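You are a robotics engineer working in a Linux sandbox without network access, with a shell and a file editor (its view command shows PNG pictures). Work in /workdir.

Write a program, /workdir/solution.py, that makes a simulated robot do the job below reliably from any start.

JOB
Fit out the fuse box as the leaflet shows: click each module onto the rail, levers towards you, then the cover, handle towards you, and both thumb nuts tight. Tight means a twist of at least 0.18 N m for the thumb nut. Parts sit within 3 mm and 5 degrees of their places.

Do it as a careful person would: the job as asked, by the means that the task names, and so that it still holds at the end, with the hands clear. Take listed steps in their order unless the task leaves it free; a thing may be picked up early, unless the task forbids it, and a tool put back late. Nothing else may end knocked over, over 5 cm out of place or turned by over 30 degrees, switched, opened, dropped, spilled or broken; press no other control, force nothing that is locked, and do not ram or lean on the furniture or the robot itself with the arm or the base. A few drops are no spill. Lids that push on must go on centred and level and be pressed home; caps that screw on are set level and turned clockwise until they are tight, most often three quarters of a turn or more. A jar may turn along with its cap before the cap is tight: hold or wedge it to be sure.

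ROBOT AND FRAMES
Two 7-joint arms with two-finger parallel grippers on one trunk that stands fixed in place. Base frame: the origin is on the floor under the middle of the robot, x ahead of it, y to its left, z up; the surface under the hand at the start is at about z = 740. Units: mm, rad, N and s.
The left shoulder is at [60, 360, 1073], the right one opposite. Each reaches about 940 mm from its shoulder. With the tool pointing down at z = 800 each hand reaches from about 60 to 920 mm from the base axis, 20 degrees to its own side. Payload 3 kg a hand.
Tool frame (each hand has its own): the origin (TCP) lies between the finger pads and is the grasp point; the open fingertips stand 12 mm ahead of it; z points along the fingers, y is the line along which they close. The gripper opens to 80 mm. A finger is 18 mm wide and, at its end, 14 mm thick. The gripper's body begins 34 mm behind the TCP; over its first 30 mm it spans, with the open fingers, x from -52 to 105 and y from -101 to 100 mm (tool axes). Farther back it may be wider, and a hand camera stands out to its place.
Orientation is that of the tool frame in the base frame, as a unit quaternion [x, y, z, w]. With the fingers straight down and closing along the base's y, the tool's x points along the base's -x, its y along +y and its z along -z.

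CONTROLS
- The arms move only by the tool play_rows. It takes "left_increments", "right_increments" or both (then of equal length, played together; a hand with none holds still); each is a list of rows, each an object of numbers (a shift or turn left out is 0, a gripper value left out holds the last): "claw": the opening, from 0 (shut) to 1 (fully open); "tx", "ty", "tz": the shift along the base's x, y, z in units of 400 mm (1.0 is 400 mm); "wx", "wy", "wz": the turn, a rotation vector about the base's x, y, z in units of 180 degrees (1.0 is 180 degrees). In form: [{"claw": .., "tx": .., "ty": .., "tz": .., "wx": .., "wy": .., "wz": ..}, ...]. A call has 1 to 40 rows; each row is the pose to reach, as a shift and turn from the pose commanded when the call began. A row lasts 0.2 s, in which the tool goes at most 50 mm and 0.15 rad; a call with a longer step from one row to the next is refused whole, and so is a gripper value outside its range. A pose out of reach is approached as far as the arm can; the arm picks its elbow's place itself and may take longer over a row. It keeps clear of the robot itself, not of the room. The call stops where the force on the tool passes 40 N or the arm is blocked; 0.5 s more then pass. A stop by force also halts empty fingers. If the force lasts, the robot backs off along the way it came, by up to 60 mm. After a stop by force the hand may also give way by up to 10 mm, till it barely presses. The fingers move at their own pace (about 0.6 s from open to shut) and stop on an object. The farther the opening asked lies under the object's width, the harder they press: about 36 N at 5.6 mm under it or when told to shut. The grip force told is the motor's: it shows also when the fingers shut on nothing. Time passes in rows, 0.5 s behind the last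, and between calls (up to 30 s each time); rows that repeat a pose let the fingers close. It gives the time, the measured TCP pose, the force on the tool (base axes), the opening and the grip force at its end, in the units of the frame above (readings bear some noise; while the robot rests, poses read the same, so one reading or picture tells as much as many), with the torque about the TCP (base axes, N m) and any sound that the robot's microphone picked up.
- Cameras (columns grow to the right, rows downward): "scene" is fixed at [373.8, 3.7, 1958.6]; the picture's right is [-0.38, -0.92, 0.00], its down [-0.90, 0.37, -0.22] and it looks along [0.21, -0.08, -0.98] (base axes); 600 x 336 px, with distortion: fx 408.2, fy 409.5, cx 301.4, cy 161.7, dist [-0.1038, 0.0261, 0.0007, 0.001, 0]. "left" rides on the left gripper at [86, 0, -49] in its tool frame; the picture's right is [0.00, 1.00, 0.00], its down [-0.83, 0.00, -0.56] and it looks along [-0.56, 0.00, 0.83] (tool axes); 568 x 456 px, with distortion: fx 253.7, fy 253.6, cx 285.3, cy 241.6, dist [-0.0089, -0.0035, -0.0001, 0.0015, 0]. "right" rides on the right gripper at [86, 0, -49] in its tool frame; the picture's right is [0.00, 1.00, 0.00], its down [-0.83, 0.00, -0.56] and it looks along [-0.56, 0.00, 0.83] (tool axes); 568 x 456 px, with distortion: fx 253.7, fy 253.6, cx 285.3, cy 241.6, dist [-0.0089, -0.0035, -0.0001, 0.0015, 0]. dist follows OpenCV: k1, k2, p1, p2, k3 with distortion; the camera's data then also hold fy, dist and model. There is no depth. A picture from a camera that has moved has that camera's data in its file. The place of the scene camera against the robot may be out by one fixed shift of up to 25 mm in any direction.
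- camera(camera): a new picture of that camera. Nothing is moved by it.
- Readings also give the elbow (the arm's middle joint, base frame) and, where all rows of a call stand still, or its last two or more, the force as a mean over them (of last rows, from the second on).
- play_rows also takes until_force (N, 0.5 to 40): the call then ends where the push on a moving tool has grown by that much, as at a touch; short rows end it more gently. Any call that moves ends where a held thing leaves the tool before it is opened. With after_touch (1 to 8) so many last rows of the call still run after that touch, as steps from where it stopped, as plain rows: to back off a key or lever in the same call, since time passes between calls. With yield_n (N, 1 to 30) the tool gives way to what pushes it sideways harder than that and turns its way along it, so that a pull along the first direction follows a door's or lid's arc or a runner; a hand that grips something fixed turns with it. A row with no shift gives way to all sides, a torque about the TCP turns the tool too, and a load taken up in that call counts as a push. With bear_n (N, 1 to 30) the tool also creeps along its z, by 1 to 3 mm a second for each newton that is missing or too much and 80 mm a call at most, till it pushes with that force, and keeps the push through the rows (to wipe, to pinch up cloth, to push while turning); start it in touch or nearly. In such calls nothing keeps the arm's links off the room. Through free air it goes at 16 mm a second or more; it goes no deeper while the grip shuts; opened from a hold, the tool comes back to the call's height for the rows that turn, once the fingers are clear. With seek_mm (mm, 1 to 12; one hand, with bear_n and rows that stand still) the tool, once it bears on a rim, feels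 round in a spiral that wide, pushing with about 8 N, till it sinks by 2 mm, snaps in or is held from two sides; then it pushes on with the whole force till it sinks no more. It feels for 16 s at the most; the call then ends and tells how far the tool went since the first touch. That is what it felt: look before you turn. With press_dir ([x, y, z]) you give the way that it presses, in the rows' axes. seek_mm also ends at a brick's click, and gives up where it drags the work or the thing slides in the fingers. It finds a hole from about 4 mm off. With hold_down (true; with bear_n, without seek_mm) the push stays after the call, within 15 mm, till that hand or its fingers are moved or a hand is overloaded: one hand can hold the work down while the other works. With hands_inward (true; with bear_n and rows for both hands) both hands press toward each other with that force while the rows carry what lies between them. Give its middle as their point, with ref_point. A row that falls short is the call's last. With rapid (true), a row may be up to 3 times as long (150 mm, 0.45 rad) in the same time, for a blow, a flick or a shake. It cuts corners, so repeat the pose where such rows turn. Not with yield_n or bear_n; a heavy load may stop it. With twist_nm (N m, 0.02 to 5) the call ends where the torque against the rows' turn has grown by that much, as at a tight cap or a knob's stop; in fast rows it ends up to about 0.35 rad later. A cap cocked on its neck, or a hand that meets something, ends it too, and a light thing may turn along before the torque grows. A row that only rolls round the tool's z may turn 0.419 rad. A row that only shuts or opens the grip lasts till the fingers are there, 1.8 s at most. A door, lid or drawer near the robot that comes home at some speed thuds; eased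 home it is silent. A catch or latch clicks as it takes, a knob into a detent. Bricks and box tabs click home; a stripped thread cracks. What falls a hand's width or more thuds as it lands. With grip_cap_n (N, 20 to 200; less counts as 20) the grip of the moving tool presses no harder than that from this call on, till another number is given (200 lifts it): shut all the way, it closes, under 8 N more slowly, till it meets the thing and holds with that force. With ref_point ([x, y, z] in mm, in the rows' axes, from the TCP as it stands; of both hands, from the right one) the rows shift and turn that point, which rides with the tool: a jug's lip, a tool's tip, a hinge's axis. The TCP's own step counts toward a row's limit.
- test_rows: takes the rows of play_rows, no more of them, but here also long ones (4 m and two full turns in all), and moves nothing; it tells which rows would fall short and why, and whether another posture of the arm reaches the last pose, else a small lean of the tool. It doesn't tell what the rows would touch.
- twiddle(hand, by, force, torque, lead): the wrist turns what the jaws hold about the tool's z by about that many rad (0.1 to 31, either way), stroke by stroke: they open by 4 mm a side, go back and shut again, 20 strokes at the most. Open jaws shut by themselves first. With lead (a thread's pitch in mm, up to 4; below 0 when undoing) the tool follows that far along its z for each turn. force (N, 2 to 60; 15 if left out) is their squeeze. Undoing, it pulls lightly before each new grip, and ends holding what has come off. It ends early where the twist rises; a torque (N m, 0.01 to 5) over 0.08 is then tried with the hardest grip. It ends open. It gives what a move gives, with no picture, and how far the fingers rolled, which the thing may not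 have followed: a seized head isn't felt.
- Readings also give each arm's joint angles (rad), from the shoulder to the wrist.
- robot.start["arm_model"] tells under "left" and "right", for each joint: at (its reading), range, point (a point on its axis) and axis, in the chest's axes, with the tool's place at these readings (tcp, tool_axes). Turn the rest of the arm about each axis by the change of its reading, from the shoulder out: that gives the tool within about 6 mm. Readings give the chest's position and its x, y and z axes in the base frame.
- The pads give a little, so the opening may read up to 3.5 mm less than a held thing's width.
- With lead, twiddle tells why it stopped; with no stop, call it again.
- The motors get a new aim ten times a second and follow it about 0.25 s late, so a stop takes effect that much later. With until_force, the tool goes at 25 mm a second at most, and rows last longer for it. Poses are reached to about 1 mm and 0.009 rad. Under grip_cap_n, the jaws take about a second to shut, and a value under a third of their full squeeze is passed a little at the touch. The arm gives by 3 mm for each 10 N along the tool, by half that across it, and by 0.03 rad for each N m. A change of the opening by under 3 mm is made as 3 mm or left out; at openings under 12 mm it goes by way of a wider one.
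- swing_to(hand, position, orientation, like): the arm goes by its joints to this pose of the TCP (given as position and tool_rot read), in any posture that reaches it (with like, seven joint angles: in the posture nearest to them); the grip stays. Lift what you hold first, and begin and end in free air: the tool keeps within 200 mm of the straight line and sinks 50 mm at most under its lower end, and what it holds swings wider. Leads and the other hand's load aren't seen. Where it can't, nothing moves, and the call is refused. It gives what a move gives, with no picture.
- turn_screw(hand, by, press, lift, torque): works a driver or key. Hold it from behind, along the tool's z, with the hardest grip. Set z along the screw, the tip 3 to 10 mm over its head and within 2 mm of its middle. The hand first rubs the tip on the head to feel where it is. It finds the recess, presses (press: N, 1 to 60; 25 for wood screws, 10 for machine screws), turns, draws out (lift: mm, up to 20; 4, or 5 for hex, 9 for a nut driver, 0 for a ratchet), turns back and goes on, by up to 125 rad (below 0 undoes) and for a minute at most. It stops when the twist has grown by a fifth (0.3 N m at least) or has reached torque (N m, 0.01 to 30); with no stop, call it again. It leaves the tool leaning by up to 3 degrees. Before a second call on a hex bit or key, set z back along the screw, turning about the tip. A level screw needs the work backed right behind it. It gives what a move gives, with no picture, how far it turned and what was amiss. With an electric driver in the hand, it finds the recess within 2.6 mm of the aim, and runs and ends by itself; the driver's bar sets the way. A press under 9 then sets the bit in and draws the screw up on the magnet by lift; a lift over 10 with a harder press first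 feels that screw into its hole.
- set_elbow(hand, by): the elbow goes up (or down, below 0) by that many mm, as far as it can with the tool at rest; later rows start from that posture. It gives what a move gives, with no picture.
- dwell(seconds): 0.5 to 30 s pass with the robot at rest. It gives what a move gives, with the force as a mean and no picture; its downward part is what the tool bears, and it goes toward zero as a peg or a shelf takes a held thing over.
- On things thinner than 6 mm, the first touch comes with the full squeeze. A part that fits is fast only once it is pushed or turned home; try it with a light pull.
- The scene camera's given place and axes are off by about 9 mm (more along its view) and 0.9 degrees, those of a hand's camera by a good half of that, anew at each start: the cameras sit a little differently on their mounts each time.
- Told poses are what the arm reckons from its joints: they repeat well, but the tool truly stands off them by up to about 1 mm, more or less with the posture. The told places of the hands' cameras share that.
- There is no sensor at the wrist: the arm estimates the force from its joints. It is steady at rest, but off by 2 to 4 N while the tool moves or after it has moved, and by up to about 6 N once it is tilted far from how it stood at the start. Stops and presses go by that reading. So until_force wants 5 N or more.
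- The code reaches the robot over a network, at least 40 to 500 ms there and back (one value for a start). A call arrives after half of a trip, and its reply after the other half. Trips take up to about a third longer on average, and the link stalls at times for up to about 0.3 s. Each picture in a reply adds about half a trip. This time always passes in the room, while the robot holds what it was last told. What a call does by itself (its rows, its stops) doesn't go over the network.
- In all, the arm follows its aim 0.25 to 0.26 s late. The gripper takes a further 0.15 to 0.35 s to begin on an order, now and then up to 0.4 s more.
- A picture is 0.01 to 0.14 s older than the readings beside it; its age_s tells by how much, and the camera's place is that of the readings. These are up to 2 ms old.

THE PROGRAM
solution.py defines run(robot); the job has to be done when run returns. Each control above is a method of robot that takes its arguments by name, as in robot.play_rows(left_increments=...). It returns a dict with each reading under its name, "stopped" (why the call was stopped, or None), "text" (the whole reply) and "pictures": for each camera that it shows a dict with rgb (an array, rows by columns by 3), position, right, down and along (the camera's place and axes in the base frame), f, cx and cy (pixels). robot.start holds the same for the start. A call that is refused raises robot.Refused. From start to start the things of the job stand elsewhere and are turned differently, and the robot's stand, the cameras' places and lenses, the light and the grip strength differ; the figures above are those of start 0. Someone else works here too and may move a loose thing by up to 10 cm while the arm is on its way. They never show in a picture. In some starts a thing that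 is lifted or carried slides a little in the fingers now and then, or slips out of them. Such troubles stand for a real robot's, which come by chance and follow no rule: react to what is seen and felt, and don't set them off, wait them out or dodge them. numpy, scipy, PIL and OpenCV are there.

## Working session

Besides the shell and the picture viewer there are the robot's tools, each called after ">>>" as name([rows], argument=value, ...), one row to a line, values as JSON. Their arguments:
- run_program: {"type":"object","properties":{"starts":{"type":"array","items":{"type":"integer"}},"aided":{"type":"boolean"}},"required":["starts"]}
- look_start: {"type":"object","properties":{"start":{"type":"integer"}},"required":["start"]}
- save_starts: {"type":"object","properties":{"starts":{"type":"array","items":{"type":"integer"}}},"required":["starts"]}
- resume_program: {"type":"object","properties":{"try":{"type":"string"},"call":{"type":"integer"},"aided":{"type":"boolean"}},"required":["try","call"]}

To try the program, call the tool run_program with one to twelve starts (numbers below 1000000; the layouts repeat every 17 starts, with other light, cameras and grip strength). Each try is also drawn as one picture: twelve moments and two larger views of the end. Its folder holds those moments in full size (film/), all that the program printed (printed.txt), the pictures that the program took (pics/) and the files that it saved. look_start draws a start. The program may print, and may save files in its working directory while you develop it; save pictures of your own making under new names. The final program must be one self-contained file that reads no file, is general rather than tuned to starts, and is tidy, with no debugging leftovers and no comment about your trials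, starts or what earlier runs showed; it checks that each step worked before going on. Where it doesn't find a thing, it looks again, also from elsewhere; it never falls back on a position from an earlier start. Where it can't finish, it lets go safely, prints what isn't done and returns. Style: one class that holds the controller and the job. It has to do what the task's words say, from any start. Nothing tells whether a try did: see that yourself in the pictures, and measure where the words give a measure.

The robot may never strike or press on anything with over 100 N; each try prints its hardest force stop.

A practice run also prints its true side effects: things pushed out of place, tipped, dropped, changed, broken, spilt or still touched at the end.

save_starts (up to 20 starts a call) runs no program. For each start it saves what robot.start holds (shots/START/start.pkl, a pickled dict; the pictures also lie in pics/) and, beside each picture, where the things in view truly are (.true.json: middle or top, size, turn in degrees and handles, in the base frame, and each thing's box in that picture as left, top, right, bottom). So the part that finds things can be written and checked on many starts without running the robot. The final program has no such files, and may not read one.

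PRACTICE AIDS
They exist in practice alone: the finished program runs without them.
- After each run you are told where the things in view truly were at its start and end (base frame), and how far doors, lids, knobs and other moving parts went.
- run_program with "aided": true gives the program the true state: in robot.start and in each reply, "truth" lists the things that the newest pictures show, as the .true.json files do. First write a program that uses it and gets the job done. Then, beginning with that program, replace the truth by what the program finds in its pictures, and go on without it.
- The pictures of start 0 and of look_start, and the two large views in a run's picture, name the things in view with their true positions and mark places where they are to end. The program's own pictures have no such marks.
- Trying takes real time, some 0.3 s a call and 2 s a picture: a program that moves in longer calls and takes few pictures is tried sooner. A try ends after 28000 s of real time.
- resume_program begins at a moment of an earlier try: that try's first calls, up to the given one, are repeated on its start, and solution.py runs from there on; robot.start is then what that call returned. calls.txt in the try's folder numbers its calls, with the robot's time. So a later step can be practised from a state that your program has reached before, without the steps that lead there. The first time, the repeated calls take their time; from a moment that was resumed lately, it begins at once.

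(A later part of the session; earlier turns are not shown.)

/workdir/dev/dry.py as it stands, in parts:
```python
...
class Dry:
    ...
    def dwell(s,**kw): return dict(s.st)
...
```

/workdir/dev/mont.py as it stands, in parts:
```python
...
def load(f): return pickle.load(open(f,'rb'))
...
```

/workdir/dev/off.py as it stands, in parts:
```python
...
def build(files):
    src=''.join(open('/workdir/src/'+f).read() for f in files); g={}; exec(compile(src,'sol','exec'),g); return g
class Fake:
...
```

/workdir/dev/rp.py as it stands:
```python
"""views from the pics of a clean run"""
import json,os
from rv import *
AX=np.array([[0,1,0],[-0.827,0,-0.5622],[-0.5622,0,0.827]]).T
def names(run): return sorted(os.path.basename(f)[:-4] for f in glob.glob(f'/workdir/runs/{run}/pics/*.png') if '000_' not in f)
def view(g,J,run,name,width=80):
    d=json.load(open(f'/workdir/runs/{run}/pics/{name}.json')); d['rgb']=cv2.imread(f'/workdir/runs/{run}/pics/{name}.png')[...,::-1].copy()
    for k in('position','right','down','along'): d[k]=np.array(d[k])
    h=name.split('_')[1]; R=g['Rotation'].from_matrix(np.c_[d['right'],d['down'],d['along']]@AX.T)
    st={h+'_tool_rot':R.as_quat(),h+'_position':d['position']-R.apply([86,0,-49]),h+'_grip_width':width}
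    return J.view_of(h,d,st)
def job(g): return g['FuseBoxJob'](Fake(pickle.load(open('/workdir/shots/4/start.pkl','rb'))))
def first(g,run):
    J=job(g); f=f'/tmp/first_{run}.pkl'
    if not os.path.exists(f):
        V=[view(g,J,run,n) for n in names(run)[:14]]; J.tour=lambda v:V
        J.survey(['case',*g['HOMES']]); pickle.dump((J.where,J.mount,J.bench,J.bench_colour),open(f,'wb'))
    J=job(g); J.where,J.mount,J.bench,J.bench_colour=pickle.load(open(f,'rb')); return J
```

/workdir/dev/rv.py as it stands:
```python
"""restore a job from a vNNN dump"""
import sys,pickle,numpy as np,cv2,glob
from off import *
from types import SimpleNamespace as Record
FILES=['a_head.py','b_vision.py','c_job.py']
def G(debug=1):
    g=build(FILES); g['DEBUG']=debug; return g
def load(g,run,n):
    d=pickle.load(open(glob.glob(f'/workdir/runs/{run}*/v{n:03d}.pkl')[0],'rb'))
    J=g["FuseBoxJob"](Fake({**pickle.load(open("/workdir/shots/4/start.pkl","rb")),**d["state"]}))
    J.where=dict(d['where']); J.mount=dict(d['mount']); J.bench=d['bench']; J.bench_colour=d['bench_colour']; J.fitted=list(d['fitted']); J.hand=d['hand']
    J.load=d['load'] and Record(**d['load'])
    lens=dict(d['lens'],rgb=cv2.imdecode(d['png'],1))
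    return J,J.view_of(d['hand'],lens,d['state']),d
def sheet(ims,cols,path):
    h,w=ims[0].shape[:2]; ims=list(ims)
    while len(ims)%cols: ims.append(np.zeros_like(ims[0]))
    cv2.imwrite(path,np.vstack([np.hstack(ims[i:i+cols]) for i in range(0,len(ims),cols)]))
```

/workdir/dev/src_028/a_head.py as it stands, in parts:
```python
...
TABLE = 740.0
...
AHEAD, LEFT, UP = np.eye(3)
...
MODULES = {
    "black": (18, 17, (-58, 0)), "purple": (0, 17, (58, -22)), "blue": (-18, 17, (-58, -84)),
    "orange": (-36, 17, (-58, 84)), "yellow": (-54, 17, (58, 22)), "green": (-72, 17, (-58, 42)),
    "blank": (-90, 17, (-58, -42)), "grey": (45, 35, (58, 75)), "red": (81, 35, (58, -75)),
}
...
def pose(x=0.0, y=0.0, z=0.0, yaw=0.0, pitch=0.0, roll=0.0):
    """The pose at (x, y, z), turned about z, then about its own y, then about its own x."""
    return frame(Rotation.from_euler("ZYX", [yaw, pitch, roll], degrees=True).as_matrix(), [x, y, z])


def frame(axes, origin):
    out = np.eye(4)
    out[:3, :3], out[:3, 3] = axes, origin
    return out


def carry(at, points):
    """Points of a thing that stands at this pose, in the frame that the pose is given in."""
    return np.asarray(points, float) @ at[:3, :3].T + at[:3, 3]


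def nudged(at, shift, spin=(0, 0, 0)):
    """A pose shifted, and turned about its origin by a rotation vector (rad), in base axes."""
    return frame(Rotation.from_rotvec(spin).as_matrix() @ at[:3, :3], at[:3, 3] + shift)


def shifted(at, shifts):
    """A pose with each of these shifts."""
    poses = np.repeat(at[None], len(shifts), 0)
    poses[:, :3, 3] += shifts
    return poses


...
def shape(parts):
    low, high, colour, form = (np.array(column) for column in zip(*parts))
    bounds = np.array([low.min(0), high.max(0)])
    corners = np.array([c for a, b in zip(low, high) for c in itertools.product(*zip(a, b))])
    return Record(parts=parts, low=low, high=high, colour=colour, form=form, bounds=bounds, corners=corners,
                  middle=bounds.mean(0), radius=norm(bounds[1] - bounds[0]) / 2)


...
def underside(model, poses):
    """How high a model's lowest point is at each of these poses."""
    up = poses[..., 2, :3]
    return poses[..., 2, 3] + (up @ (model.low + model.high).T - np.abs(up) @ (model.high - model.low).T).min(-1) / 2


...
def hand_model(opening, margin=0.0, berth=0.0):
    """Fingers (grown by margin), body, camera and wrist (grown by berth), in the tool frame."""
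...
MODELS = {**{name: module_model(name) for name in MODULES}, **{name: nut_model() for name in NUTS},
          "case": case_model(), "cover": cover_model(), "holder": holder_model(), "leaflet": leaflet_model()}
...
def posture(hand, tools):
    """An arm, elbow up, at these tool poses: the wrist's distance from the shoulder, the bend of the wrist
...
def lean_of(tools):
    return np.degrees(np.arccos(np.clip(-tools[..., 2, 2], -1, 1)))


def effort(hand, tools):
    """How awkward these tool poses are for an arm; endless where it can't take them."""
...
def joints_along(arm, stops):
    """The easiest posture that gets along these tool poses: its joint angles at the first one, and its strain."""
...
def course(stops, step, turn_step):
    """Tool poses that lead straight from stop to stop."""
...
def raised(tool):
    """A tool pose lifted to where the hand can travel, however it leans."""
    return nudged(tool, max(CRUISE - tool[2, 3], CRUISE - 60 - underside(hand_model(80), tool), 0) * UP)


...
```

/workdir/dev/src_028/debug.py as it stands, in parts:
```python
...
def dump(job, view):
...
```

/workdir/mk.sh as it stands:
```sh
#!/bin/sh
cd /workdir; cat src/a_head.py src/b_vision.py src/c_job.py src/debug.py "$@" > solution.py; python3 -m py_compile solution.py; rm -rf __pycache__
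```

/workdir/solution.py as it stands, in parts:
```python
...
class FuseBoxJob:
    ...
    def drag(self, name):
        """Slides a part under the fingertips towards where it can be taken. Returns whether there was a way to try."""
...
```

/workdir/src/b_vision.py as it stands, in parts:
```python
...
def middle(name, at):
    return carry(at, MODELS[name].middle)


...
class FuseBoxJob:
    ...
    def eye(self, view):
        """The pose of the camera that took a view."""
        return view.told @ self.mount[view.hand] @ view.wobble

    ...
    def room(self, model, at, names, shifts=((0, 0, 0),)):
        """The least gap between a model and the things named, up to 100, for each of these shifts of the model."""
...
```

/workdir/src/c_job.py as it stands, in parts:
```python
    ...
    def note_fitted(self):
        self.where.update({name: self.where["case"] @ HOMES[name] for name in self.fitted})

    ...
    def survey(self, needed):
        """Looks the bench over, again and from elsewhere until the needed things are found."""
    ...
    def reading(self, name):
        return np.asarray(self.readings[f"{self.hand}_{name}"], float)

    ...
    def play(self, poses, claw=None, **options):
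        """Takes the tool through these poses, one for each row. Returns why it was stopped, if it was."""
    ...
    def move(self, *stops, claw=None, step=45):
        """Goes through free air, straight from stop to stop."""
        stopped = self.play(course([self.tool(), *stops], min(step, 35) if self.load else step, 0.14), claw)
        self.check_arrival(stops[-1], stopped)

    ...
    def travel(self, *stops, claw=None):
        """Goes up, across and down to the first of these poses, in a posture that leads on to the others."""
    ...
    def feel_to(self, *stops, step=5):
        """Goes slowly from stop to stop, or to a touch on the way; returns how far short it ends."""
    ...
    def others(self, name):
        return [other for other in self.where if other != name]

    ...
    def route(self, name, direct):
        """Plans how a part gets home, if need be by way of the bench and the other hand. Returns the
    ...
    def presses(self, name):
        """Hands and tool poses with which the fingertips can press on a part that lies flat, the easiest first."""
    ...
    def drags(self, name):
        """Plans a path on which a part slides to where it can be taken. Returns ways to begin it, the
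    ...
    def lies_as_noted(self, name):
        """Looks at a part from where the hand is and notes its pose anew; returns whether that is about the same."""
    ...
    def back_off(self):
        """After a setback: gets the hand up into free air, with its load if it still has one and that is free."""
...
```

View /tmp/a.png

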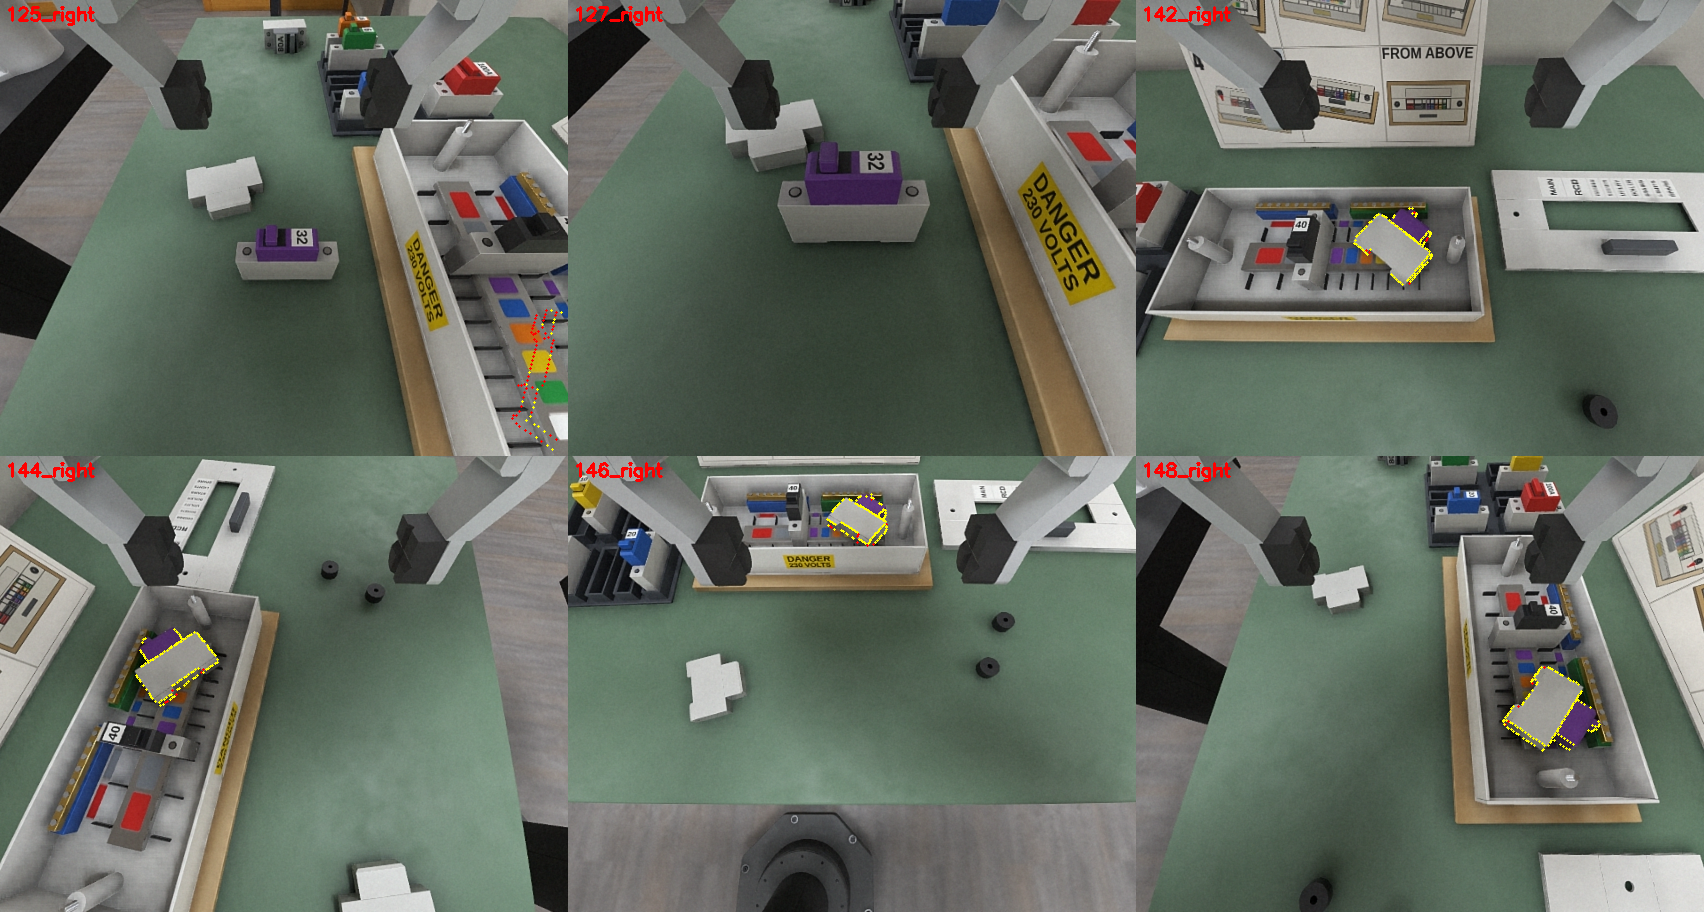

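>>> save_starts(starts=[307,309])

```text
shots/307: start.pkl, pics/000_scene.true.json, pics/000_right.true.json, pics/000_left.true.json
shots/309: start.pkl, pics/000_scene.true.json, pics/000_right.true.json, pics/000_left.true.json
```

```bash
cd /workdir/dev; export OMP_NUM_THREADS=1 OPENBLAS_NUM_THREADS=1; sed -n 286,303p ../runs/028_start307/calls.txt; cat > u3.py <<'E'
from rp import *
g=G(0); R='028_start307'; J=first(g,R); globals().update({k:v for k,v in g.items() if not k.startswith('__') and k!='run'})
J.fitted=['black','purple','blue','orange','yellow','green','blank']; J.note_fitted()
N=[n for n in names(R) if 300<=int(n[:3])<=329]; V=[view(g,J,R,n) for n in N]; J.tour=lambda v:V
print(J.survey(['case','grey']))
for n,a in J.where.items(): print(n,a[:3,3],a[2,:3],round(g['heading'](a[:3,0])))
pickle.dump((J.where,J.mount,J.bench,J.bench_colour),open('/tmp/s307.pkl','wb'))
J.hand='right'
for h,t in J.presses('grey')[:10]: print(h,t[:3,3],lean_of(t),effort(h,t),np.round(posture(h,t)))
for h,t,s in J.drags('grey')[:5]: print(h,t[:3,3],lean_of(t),s[:,:2].tolist(),joints_along(J.arms[h],[raised(t),t,*shifted(t,s)]))
E
python3 u3.py
cat > mkres.py <<'E'
"""mkres.py start state.pkl body.py : debug build that takes up a resumed try with a known state"""
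import sys,pickle,base64,subprocess
k,state,body=sys.argv[1:]
st=pickle.load(open(f'/workdir/shots/{k}/start.pkl','rb')); st={a:st[a] for a in ('arm_model','chest axes','chest position')}
blob=base64.b64encode(pickle.dumps((st,pickle.load(open(state,'rb'))))).decode()
code=f'''

import base64
def run(robot):
    st, state = _pickle.loads(base64.b64decode("{blob}"))
    robot.start = {{**st, **robot.start}}
    J = FuseBoxJob(robot)
    J.where, J.mount, J.bench, J.bench_colour = state
    J.readings = {{**J.readings, **robot.dwell(seconds=0.5)}}
'''+''.join('    '+l for l in open(body))
open('/tmp/res.py','w').write(code); subprocess.run(['/workdir/mk.sh','/tmp/res.py'])
E
```

```text
286 426.5 s swing_to
287 426.7 s camera
288 429.7 s swing_to
289 429.9 s camera
290 432.6 s swing_to
291 432.8 s camera
292 443.1 s swing_to
293 444.6 s play_rows
294 448.4 s swing_to
295 448.6 s test_rows
296 448.8 s camera
297 450.4 s play_rows
298 453.4 s play_rows
299 455.0 s play_rows
300 461.2 s play_rows
301 462.8 s play_rows
302 464.3 s play_rows
303 464.5 s camera
True
case [709.88   7.57 739.9 ] [-0. -0.  1.] 0
black [709.92  25.61 758.86] [-0. -0.  1.] 0
purple [709.93   7.61 758.9 ] [-0. -0.  1.] 0
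blue [709.95 -10.39 758.93] [-0. -0.  1.] 0
orange [709.96 -28.39 758.97] [-0. -0.  1.] 0
yellow [709.98 -46.39 759.01] [-0. -0.  1.] 0
green [709.99 -64.39 759.04] [-0. -0.  1.] 0
blank [710.   -82.39 759.08] [-0. -0.  1.] 0
leaflet [906.28  13.02 740.02] [-0.5   0.    0.87] 2
cover [ 814.78 -427.55  740.07] [0. 0. 1.] -37
red [767.65 247.72 746.76] [0. 0. 1.] 0
holder [709.15 322.53 739.61] [0. 0. 1.] 0
first nut [ 617.13 -236.17  739.94] [ 0. -0.  1.] 119
second nut [ 504.33 -208.    739.83] [-0.  0.  1.] -8
grey [930.79 423.54 757.5 ] [-0. -1.  0.] -99
left [950.92 417.37 788.8 ] 59.99999999999997 8.982759679977843 [713.  14. -12.]
left [950.92 421.4  788.8 ] 59.999999999999986 9.440027134891537 [714.  21. 115.]
left [954.33 419.39 789.85] 45.00000000000001 12.091033783063642 [ 716.   12. -149.]
left [950.92 421.4  788.8 ] 59.999999999999986 [[-20.0, 20.0], [-40.0, 40.0], [-60.0, 60.0], [-80.0, 80.0], [-100.0, 80.0], [-120.0, 80.0], [-140.0, 80.0]] (array([-0.04,  1.11, -0.04,  0.97,  1.45,  0.37,  1.52]), np.float64(0.5418041524276438))
left [950.92 417.37 788.8 ] 59.99999999999997 [[-20.0, 20.0], [-40.0, 40.0], [-60.0, 60.0]] (array([-0.17,  1.12,  0.11,  0.96, -1.54,  0.25, -1.58]), np.float64(inf))
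```

```bash
cd /workdir/dev; cp ../solution.py /tmp/clean_028.py; cat > /tmp/body.py <<'E'
J.fitted=['black','purple','blue','orange','yellow','green','blank']; J.hand='left'
try:
    J.drag('grey')
except Setback as e: print('setback', e)
E
python3 mkres.py 307 /tmp/s307.pkl /tmp/body.py
```

```text
(no output)
```

>>> resume_program(try="028_start307", call=292, aided=true)

```text
start 307: the program ran to its end; ended at 467 s after 12 calls; force stops 1, the hardest at 40 N; side effects: none; picture: runs/030_start307/film.png
truly, at the start (base frame, mm): fuse box case middle [710.0, 7.0, 779.0], turned -90.0 degrees; fuse box cover middle [814.0, -428.0, 755.0], turned -127.0 degrees; red isolator middle [768.0, 247.0, 784.0], turned -90.0 degrees; grey trip switch middle [902.0, 449.0, 758.0], turned 169.0 degrees; black breaker middle [652.0, 322.0, 784.0], turned -90.0 degrees; purple breaker middle [768.0, 300.0, 784.0], turned -90.0 degrees; blue breaker middle [652.0, 238.0, 784.0], turned -90.0 degrees; orange breaker middle [652.0, 406.0, 784.0], turned -90.0 degrees; yellow breaker middle [768.0, 344.0, 784.0], turned -90.0 degrees; green breaker middle [652.0, 364.0, 784.0], turned -90.0 degrees; blank module middle [497.0, 254.0, 749.0], turned 97.0 degrees; thumb nut middle [504.0, -208.0, 748.0], turned 54.0 degrees; thumb nut middle [617.0, -236.0, 748.0], turned 18.0 degrees; breaker holder middle [710.0, 322.0, 752.0], turned -90.0 degrees; leaflet middle [999.0, 15.0, 873.0], turned -89.0 degrees
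truly, at the end (base frame, mm): fuse box case middle [710.0, 7.0, 779.0], turned -90.0 degrees; fuse box cover middle [814.0, -428.0, 755.0], turned -127.0 degrees; red isolator middle [768.0, 247.0, 784.0], turned -90.0 degrees; grey trip switch middle [961.0, 431.0, 758.0], turned 166.0 degrees; black breaker middle [711.0, 25.0, 797.0], turned -90.0 degrees; purple breaker middle [710.0, 7.0, 797.0], turned -90.0 degrees; blue breaker middle [710.0, -10.0, 797.0], turned -90.0 degrees; orange breaker middle [710.0, -28.0, 797.0], turned -90.0 degrees; yellow breaker middle [710.0, -46.0, 797.0], turned -90.0 degrees; green breaker middle [711.0, -64.0, 797.0], turned -90.0 degrees; blank module middle [710.0, -84.0, 794.0], turned 90.0 degrees; thumb nut middle [504.0, -208.0, 748.0], turned 54.0 degrees; thumb nut middle [617.0, -236.0, 748.0], turned 18.0 degrees; breaker holder middle [710.0, 322.0, 752.0], turned -90.0 degrees
  drag grey left [950.92 421.4  788.8 ] lean 59.999999999999986 (array(713.67), array(20.55), np.float64(115.12192919561522)) [[-20.0, 20.0], [-40.0, 40.0], [-60.0, 60.0], [-80.0, 80.0], [-100.0, 80.0], [-120.0, 80.0], [-140.0, 80.0]]
      > l [ 400.   560.2 1049.9] miss [ 0.   0.   0.   0.1 -0.   0. ] F [-1.5 -1.2 -0.2] w 12.2 
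      > l [950.9 421.4 920. ] miss [ 0.1 -0.3  0.3  0.   0.1  0.2] F [-1.5  0.7  0.3] w 12.2 swing [-0.04  1.11 -0.04  0.97  1.45  0.37  1.52] got [-0.05  1.11 -0.01  0.97  1.43  0.35  1.53] 
    found grey 0.88 0.2 [932.4 422.4 757.5] [ 0. -1. -0.] -100 of 1
      > l [952.5 420.1 808.8] miss [ 0.4  0.   0.7  0.  -0.4 -0.4] F [-1.3 -0.5 -1.4] w 12.2 
      > l [952.5 420.1 782.8] miss [0.1 0.  6.7 0.1 0.1 0.1] F [-0.9  0.5  1. ] w 12.2 {'until_force': 8} stopped in row 11 (left hand): the force on the tool changed by as much as was asked; the commanded pose now lies on the row's line, as far along as the tool go
      > l [952.5 420.1 782.8] miss [ 0.3  1.   6.8  0.  -0.1  0.1] F [-1.3  0.5  0.9] w 12.2 {'until_force': 8} stopped in row 3 (left hand): the force on the tool changed by as much as was asked; the commanded pose now lies on the row's line, as far along as the tool got
      > l [812.8 501.1 789.6] miss [  1.   -0.6 -27.7   0.2   0.7  -0.2] F [ 5.4 -0.4  8.7] w 12.2 {'bear_n': 8, 'press_dir': [0, 0, -1]}
      > l [813.8 500.5 786.9] miss [-2.4  0.1 -5.5 -0.4 -0.3  0.3] F [-1.6  0.7 -1.7] w 12.2 
      > l [811.4 500.6 920. ] miss [-0.1  0.1 -0.6 -0.2  0.  -0.1] F [-0.7  0.3 -0.5] w 79.9 
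    found grey 0.95 0.54 [925.4 438.4 757.5] [ 0. -1.  0.] -103 of 4
```

```bash
cd /workdir/dev; cat > /tmp/body.py <<'E'
global DEBUG
DEBUG = 0
J.fitted=['black','purple','blue','orange','yellow','green','blank']; J.hand='left'
def trial(lean, force, claw, shift, spot=(0,-17.5,20), step=8):
    at=J.where['grey']
    ts=[pose(*carry(at, spot), yaw, 180 + l) @ pose(9 * np.sign(l), 0, -12) for yaw in range(0,360,20) for l in (lean,-lean)]
    ts=[t for t in ts if np.isfinite(effort('left',t)) and np.isfinite(joints_along(J.arms['left'],[raised(t),t])[1])]
    if not ts: print('no way',lean); return
    tool=min(ts,key=lambda t: effort('left',t)); held=inv(at)@tool
    J.travel(raised(tool),tool,claw=claw); J.lies_as_noted('grey'); at=J.where['grey']; tool=at@held
    J.move(nudged(tool,20*UP),step=30); J.feel_to(nudged(tool,-6*UP),step=2.5)
    a=J.tool(); F0=J.reading('force')
    J.play([J.tool()]*3+course(shifted(J.tool(),[0*UP,shift]),step,0.1),bear_n=force,press_dir=[0,0,-1])
    b=J.tool(); F=J.reading('force')
    J.move(nudged(J.tool(),25*UP),step=8); J.move(raised(J.tool()),claw=80); J.lies_as_noted('grey')
    print('lean',lean,'F',force,'claw',claw,'step',step,'touch',round(a[2,3]-tool[2,3],1),'tool went',b[:3,3]-a[:3,3],'part went',carry(J.where['grey'],spot)-carry(at,spot),'F',F0,F,'x axis',tool[:3,0])
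for args in [(60,8,12,(-15,0,0)),(60,20,12,(-15,0,0)),(60,4,12,(-15,0,0)),(60,8,30,(-15,0,0)),(60,8,12,(0,15,0)),(50,8,12,(-15,0,0)),(45,8,12,(-15,0,0)),(70,8,12,(-15,0,0)),(30,8,12,(-15,0,0)),(15,8,12,(-15,0,0))]:
    try: trial(*args)
    except Setback as e: print('setback', e); J.back_off()
E
python3 mkres.py 307 /tmp/s307.pkl /tmp/body.py
```

```text
(no output)
```

>>> resume_program(try="028_start307", call=292, aided=true)

```text
start 307: the program ran to its end; ended at 571 s after 90 calls; force stops 0; side effects: none; picture: runs/031_start307/film.png
truly, at the start (base frame, mm): fuse box case middle [710.0, 7.0, 779.0], turned -90.0 degrees; fuse box cover middle [814.0, -428.0, 755.0], turned -127.0 degrees; red isolator middle [768.0, 247.0, 784.0], turned -90.0 degrees; grey trip switch middle [902.0, 449.0, 758.0], turned 169.0 degrees; black breaker middle [652.0, 322.0, 784.0], turned -90.0 degrees; purple breaker middle [768.0, 300.0, 784.0], turned -90.0 degrees; blue breaker middle [652.0, 238.0, 784.0], turned -90.0 degrees; orange breaker middle [652.0, 406.0, 784.0], turned -90.0 degrees; yellow breaker middle [768.0, 344.0, 784.0], turned -90.0 degrees; green breaker middle [652.0, 364.0, 784.0], turned -90.0 degrees; blank module middle [497.0, 254.0, 749.0], turned 97.0 degrees; thumb nut middle [504.0, -208.0, 748.0], turned 54.0 degrees; thumb nut middle [617.0, -236.0, 748.0], turned 18.0 degrees; breaker holder middle [710.0, 322.0, 752.0], turned -90.0 degrees; leaflet middle [999.0, 15.0, 873.0], turned -89.0 degrees
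truly, at the end (base frame, mm): fuse box case middle [710.0, 7.0, 779.0], turned -90.0 degrees; fuse box cover middle [814.0, -428.0, 755.0], turned -127.0 degrees; red isolator middle [767.0, 247.0, 784.0], turned -89.0 degrees; grey trip switch middle [959.0, 417.0, 758.0], turned 170.0 degrees; black breaker middle [711.0, 25.0, 797.0], turned -90.0 degrees; purple breaker middle [710.0, 7.0, 797.0], turned -90.0 degrees; blue breaker middle [710.0, -10.0, 797.0], turned -90.0 degrees; orange breaker middle [710.0, -28.0, 797.0], turned -90.0 degrees; yellow breaker middle [710.0, -46.0, 797.0], turned -90.0 degrees; green breaker middle [711.0, -64.0, 797.0], turned -90.0 degrees; blank module middle [710.0, -84.0, 794.0], turned 90.0 degrees; thumb nut middle [504.0, -208.0, 748.0], turned 54.0 degrees; thumb nut middle [617.0, -236.0, 748.0], turned 18.0 degrees; breaker holder middle [707.0, 321.0, 752.0], turned -89.0 degrees; leaflet middle [999.0, 15.0, 873.0], turned -89.0 degrees
lean 60 F 8 claw 12 step 8 touch 0.7 tool went [-14.5  -0.3  -0.3] part went [-0.17  0.12 -0.01] F [-1.2 -0.5  0.5] [0.1 0.1 7. ] x axis [0.47 0.17 0.87]
lean 60 F 20 claw 12 step 8 touch 0.6 tool went [-11.4   0.5  -0.1] part went [-0.2  -0.81 -0.01] F [-0.2 -0.9 -0.1] [-1.1 -0.6 20.2] x axis [0.47 0.17 0.87]
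lean 60 F 4 claw 12 step 8 touch 0.7 tool went [-15.2   0.3  -0.2] part went [ 0.03 -0.71  0.01] F [-0.2 -0.2 -0.1] [ 0.6 -0.2  5.5] x axis [0.47 0.17 0.87]
lean 60 F 8 claw 30 step 8 touch 0.7 tool went [-14.3   0.2  -0.1] part went [-0.07 -0.78  0.01] F [-0.2  0.  -0.4] [0.8 0.2 9.2] x axis [0.47 0.17 0.87]
lean 60 F 8 claw 12 step 8 touch 0.8 tool went [ 1.1 14.5 -0.1] part went [-0.25  0.62  0.  ] F [-0.5 -1.  -0.6] [-0.9 -1.2  7.7] x axis [0.47 0.17 0.87]
lean 50 F 8 claw 12 step 8 touch 0.7 tool went [-15.1  -0.9   0.1] part went [ 0.17  0.21 -0.01] F [-0.8 -0.6  6.9] [-0.5 -0.5  7.9] x axis [0.6  0.22 0.77]
lean 45 F 8 claw 12 step 8 touch 0.8 tool went [-13.6   0.5  -0.2] part went [-9.6   0.58 -0.04] F [-1.  -0.8  0. ] [ 1.4 -1.   6.8] x axis [-0.71 -0.   -0.71]
lean 70 F 8 claw 12 step 8 touch 0.8 tool went [-13.8   1.2  -0.3] part went [ 0.04 -0.68  0.  ] F [-1.4 -0.6 -0.4] [-0.4  0.6  7.5] x axis [0.32 0.12 0.94]
no way 30
no way 15
```

```bash
cd /workdir/dev; cat > /tmp/body.py <<'E'
global DEBUG
DEBUG = 0
J.fitted=['black','purple','blue','orange','yellow','green','blank']; J.hand='left'
def trial(lean, force, claw, shift, spot=(0,-17.5,20), step=8):
    at=J.where['grey']
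    ts=[pose(*carry(at, spot), yaw, 180 + l) @ pose(9 * np.sign(l), 0, -12) for yaw in range(0,360,20) for l in (lean,-lean)]
    ts=[t for t in ts if t[2,0]*lean>0 and np.isfinite(effort('left',t)) and J.room(hand_model(claw),t,J.others('grey'),[(0,0,0),shift]).min()>2]
    ts=[t for t in sorted(ts,key=lambda t: effort('left',t))[:4] if np.isfinite(joints_along(J.arms['left'],[raised(t),t])[1])]
    if not ts: print('no way',lean,spot); return
    tool=ts[0]; held=inv(at)@tool
    J.travel(raised(tool),tool,claw=claw); J.lies_as_noted('grey'); at=J.where['grey']; tool=at@held
    J.move(nudged(tool,20*UP),step=30); J.feel_to(nudged(tool,-10*UP),step=2.5)
    a=J.tool(); F0=J.reading('force')
    J.play([J.tool()]*3+course(shifted(J.tool(),[0*UP,shift]),step,0.1),bear_n=force,press_dir=[0,0,-1])
    b=J.tool(); F=J.reading('force')
    J.move(nudged(J.tool(),25*UP),step=8); J.move(raised(J.tool()),claw=80); J.lies_as_noted('grey')
    print('lean',lean,'F',force,'claw',claw,'spot',spot,'at',tool[:3,3],'touch',round(a[2,3]-tool[2,3],1),'tool went',b[:3,3]-a[:3,3],'part went',carry(J.where['grey'],spot)-carry(at,spot),'F',F0,F,'x axis',tool[:3,0])
for args in [(45,8,12,(-15,0,0),(0,-17.5,12)),(42,8,12,(-15,0,0),(0,-17.5,12)),(40,8,12,(-15,0,0),(0,-17.5,12)),(35,8,12,(-15,0,0),(0,-17.5,12)),(30,8,12,(-15,0,0),(0,-17.5,12)),(20,8,12,(-15,0,0),(0,-17.5,12)),
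             (60,8,47,(-25,0,0),(0,-17.5,53)),(60,8,47,(-25,0,0),(0,-17.5,50)),(50,8,47,(-25,0,0),(0,-17.5,51)),(70,8,47,(-25,0,0),(0,-17.5,53)),
             (47,8,12,(0,15,0)),(45,8,12,(0,15,0)),(40,8,12,(0,15,0)),(30,8,12,(0,15,0)),(15,8,12,(0,15,0))]:
    try: trial(*args)
    except Setback as e: print('setback', e); J.back_off()
E
python3 mkres.py 307 /tmp/s307.pkl /tmp/body.py
```

```text
(no output)
```

>>> resume_program(try="028_start307", call=292, aided=true)

```text
start 307: the program ran to its end; ended at 700 s after 168 calls; force stops 0; side effects: none; picture: runs/032_start307/film.png
truly, at the start (base frame, mm): fuse box case middle [710.0, 7.0, 779.0], turned -90.0 degrees; fuse box cover middle [814.0, -428.0, 755.0], turned -127.0 degrees; red isolator middle [768.0, 247.0, 784.0], turned -90.0 degrees; grey trip switch middle [902.0, 449.0, 758.0], turned 169.0 degrees; black breaker middle [652.0, 322.0, 784.0], turned -90.0 degrees; purple breaker middle [768.0, 300.0, 784.0], turned -90.0 degrees; blue breaker middle [652.0, 238.0, 784.0], turned -90.0 degrees; orange breaker middle [652.0, 406.0, 784.0], turned -90.0 degrees; yellow breaker middle [768.0, 344.0, 784.0], turned -90.0 degrees; green breaker middle [652.0, 364.0, 784.0], turned -90.0 degrees; blank module middle [497.0, 254.0, 749.0], turned 97.0 degrees; thumb nut middle [504.0, -208.0, 748.0], turned 54.0 degrees; thumb nut middle [617.0, -236.0, 748.0], turned 18.0 degrees; breaker holder middle [710.0, 322.0, 752.0], turned -90.0 degrees; leaflet middle [999.0, 15.0, 873.0], turned -89.0 degrees
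truly, at the end (base frame, mm): fuse box case middle [710.0, 7.0, 779.0], turned -90.0 degrees; fuse box cover middle [814.0, -428.0, 755.0], turned -127.0 degrees; red isolator middle [768.0, 247.0, 784.0], turned -90.0 degrees; grey trip switch middle [867.0, 464.0, 758.0], turned 166.0 degrees; black breaker middle [711.0, 25.0, 797.0], turned -90.0 degrees; purple breaker middle [710.0, 7.0, 797.0], turned -90.0 degrees; blue breaker middle [710.0, -10.0, 797.0], turned -90.0 degrees; orange breaker middle [710.0, -28.0, 797.0], turned -90.0 degrees; yellow breaker middle [710.0, -46.0, 797.0], turned -90.0 degrees; green breaker middle [711.0, -64.0, 797.0], turned -90.0 degrees; blank module middle [710.0, -84.0, 794.0], turned 90.0 degrees; thumb nut middle [504.0, -208.0, 748.0], turned 54.0 degrees; thumb nut middle [617.0, -236.0, 748.0], turned 18.0 degrees; breaker holder middle [709.0, 322.0, 752.0], turned -90.0 degrees
3 421.26 789.97] touch 0.9 tool went [-12.8   0.8   0.1] part went [-13.6   -0.13   0.  ] F [ 0.1 -0.7  0.3] [3.9 0.  6.9] x axis [0.72 0.26 0.64]
lean 35 F 8 claw 12 spot (0, -17.5, 12) at [903.1  420.91 789.99] touch 0.9 tool went [-14.6   0.4   0. ] part went [-13.48   0.7   -0.  ] F [-0.5 -0.5  0.9] [1.2 0.2 6.7] x axis [0.77 0.28 0.57]
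lean 30 F 8 claw 12 spot (0, -17.5, 12) at [890.6  421.99 789.89] touch 0.9 tool went [-12.6  -0.8  -0.2] part went [-13.09  -1.14  -0.01] F [ 0.3 -1.5  0.8] [ 1.6 -0.4  7. ] x axis [0.81 0.3  0.5 ]
lean 20 F 8 claw 12 spot (0, -17.5, 12) at [879.55 421.68 789.34] touch 0.9 tool went [-13.4   0.1  -0.1] part went [-14.47   0.43  -0.  ] F [-0.7 -1.   0.2] [ 1.4 -1.7  8.2] x axis [0.88 0.32 0.34]
lean 60 F 8 claw 47 spot (0, -17.5, 53) at [896.51 415.84 788.8 ] touch -0.4 tool went [-23.6   0.7  -0.7] part went [-25.01  -0.57  -0.01] F [-1.8 -0.6 -1.1] [ 1.5 -1.3  7.4] x axis [ 0.47 -0.17  0.87]
lean 60 F 8 claw 47 spot (0, -17.5, 50) at [869.07 412.54 788.79] touch 0.7 tool went [-25.1   0.2   0. ] part went [ 0.06  0.65 -0.  ] F [-1.4  0.9  0. ] [0.3 0.4 7.1] x axis [0.47 0.17 0.87]
lean 50 F 8 claw 47 spot (0, -17.5, 51) at [872.56 412.5  789.6 ] touch 0.8 tool went [-23.9  -0.2  -0.1] part went [-0.27 -0.52 -0.01] F [-0.8  0.1  0.4] [ 0.5 -1.2  8.5] x axis [0.49 0.41 0.77]
lean 70 F 8 claw 47 spot (0, -17.5, 53) at [869.87 418.58 787.56] touch 0.4 tool went [-24.7  -0.6   0.1] part went [ 3.59 -4.89 -0.  ] F [-2.   0.7 -0.1] [0.  0.9 7.6] x axis [ 0.26 -0.22  0.94]
lean 47 F 8 claw 12 spot (0, -17.5, 20) at [845.57 414.9  789.77] touch 0.9 tool went [ 0.6 14.5  0. ] part went [-0.19  0.51  0.  ] F [-1.6 -0.6  0.3] [-0.6 -2.1  7.9] x axis [0.52 0.44 0.73]
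lean 45 F 8 claw 12 spot (0, -17.5, 20) at [845.76 417.15 789.85] touch 1.0 tool went [ 0.6 13.6 -0.2] part went [-0.19 13.16 -0.01] F [-1.8 -1.   0. ] [-2.4 -4.1  8. ] x axis [ 0.54 -0.46  0.71]
lean 40 F 8 claw 12 spot (0, -17.5, 20) at [846.53 429.43 789.98] touch 0.8 tool went [ 0.7 13.   0. ] part went [-0.08 12.31 -0.01] F [-2.1 -1.   1.3] [-0.4 -4.3  6.2] x axis [ 0.72 -0.26  0.64]
lean 30 F 8 claw 12 spot (0, -17.5, 20) at [848.99 444.17 789.89] touch 0.9 tool went [ 1.4 12.5  0. ] part went [ 1.56 11.9  -0.  ] F [-1.6 -1.1  0.6] [-1.9 -4.1  5.9] x axis [0.66 0.55 0.5 ]
lean 15 F 8 claw 12 spot (0, -17.5, 20) at [854.19 456.94 788.92] touch 1.0 tool went [ 0.9 12.9 -0.2] part went [ 1.07 13.32  0.  ] F [-2.  -0.9  1.3] [-1.2 -2.7  6.5] x axis [0.91 0.33 0.26]
```

```bash
cd /workdir/dev; export OMP_NUM_THREADS=1 OPENBLAS_NUM_THREADS=1; cat > fall.py <<'E'
"""plausible resting poses of a dropped module (own crude quasi-static settling), in and round the case"""
from off import *
g=build(['a_head.py','b_vision.py','c_job.py']); g['DEBUG']=0; globals().update({k:v for k,v in g.items() if not k.startswith('__') and k!='run'})
seed=int(sys.argv[1]); rng=np.random.default_rng(seed); out=[]
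for i in range(int(sys.argv[2])):
    k=int(rng.integers(17)); J=FuseBoxJob(Fake(pickle.load(open(f'/workdir/shots/{k}/start.pkl','rb'))))
    J.where,J.mount,J.bench,J.bench_colour=pickle.load(open(f'/tmp/est{k}.pkl','rb'))
    order=list(MODULES); n=int(rng.integers(9)); name=order[n]; J.fitted=order[:n]; J.note_fitted()
    y=MODULES[name][0]+rng.normal(15,45); x=rng.normal(0,25) if i%6 else rng.normal(130,20)
    C=frame(np.eye(3),[0,0,32]); R=Rotation.random(random_state=rng) if rng.random()<.6 else Rotation.from_rotvec(rng.normal(0,.4,3))
    at=J.where['case']@frame(R.as_matrix(),[x,y,170]); others=[o for o in J.others(name) if norm(middle(o,J.where[o])-at[:3,3])<400]
    M=shape([p for p in MODELS[name].parts if (p[1]-p[0]).min()>1])
    def drop(at,zs):
        sh=np.outer(zs,UP); ok=(J.room(M,at@inv(C),others,sh)>0)&(underside(M,shifted(at@inv(C),sh))>TABLE)
        if not ok[0]: return None
        return nudged(at,sh[np.cumprod(ok).sum()-1])
    at=drop(at,-np.arange(0,170,1.))
    if at is None: continue
    for it in range(1200):
        s=rng.choice([1,.4,.15]); d=rng.normal(0,2.5,3)*[1,1,0]*s
        t=drop(nudged(at,d,rng.normal(0,.07,3)*s),np.array([1,0,-.05,-.1,-.2,-.35,-.6,-1,-1.5,-2.2,-3,-4.5])*max(s,.4))
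        if t is not None and t[2,3]<at[2,3]-0.06*norm(d): at=t
    J.where[name]=at@inv(C); out.append((k,name,J.fitted,J.where))
pickle.dump(out,open(f'/tmp/fall{seed}.pkl','wb'))
E
ls /tmp/est*.pkl | wc -l; time (python3 fall.py 1 45 & python3 fall.py 2 45; wait)
cat > fall2.py <<'E'
from off import *
g=build(['a_head.py','b_vision.py','c_job.py']); g['DEBUG']=0; globals().update({k:v for k,v in g.items() if not k.startswith('__') and k!='run'})
def cases(seed):
    for i,(k,name,fitted,where) in enumerate(pickle.load(open(f'/tmp/fall{seed}.pkl','rb'))):
        J=FuseBoxJob(Fake(pickle.load(open(f'/workdir/shots/{k}/start.pkl','rb'))))
        _,J.mount,J.bench,J.bench_colour=pickle.load(open(f'/tmp/est{k}.pkl','rb')); J.where=dict(where); J.fitted=list(fitted); J.hand='left'
        yield i,k,name,J
if __name__=='__main__':
  res={}
  for i,k,name,J in cases(int(sys.argv[1])):
    t0=time.time(); L=inv(J.where['case'])@J.where[name]; r=J.route(name,True); d=None if r else len(J.drags(name)); res[i]=bool(r)
    print(sys.argv[1],i,k,name,'mid',carry(L,MODELS[name].middle).round(),'up',L[2,:3].round(2),'ROUTE' if r else f'none drags={d}',round(time.time()-t0),flush=True)
  pickle.dump(res,open(f'/tmp/routed{sys.argv[1]}.pkl','wb'))
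E
time (python3 fall2.py 1 >/tmp/f1.txt & python3 fall2.py 2 > /tmp/f2.txt; wait); cat /tmp/f1.txt /tmp/f2.txt
```

```text
17
Traceback (most recent call last):
  File "/workdir/dev/fall.py", line 7, in <module>
    J.where,J.mount,J.bench,J.bench_colour=pickle.load(open(f'/tmp/est{k}.pkl','rb'))
                                                       ~~~~^^^^^^^^^^^^^^^^^^^^^^^^^
FileNotFoundError: [Errno 2] No such file or directory: '/tmp/est8.pkl'
Traceback (most recent call last):
  File "/workdir/dev/fall.py", line 7, in <module>
    J.where,J.mount,J.bench,J.bench_colour=pickle.load(open(f'/tmp/est{k}.pkl','rb'))
                                                       ~~~~^^^^^^^^^^^^^^^^^^^^^^^^^
FileNotFoundError: [Errno 2] No such file or directory: '/tmp/est14.pkl'

real	0m1.024s
user	0m1.529s
sys	0m0.181s
Traceback (most recent call last):
  File "/workdir/dev/fall2.py", line 10, in <module>
    for i,k,name,J in cases(int(sys.argv[1])):
                      ~~~~~^^^^^^^^^^^^^^^^^^
  File "/workdir/dev/fall2.py", line 4, in cases
    for i,(k,name,fitted,where) in enumerate(pickle.load(open(f'/tmp/fall{seed}.pkl','rb'))):
                                                         ~~~~^^^^^^^^^^^^^^^^^^^^^^^^^^^^^
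FileNotFoundError: [Errno 2] No such file or directory: '/tmp/fall1.pkl'
Traceback (most recent call last):
  File "/workdir/dev/fall2.py", line 10, in <module>
    for i,k,name,J in cases(int(sys.argv[1])):
                      ~~~~~^^^^^^^^^^^^^^^^^^
  File "/workdir/dev/fall2.py", line 4, in cases
    for i,(k,name,fitted,where) in enumerate(pickle.load(open(f'/tmp/fall{seed}.pkl','rb'))):
                                                         ~~~~^^^^^^^^^^^^^^^^^^^^^^^^^^^^^
FileNotFoundError: [Errno 2] No such file or directory: '/tmp/fall2.pkl'

real	0m0.804s
user	0m1.444s
sys	0m0.090s
```

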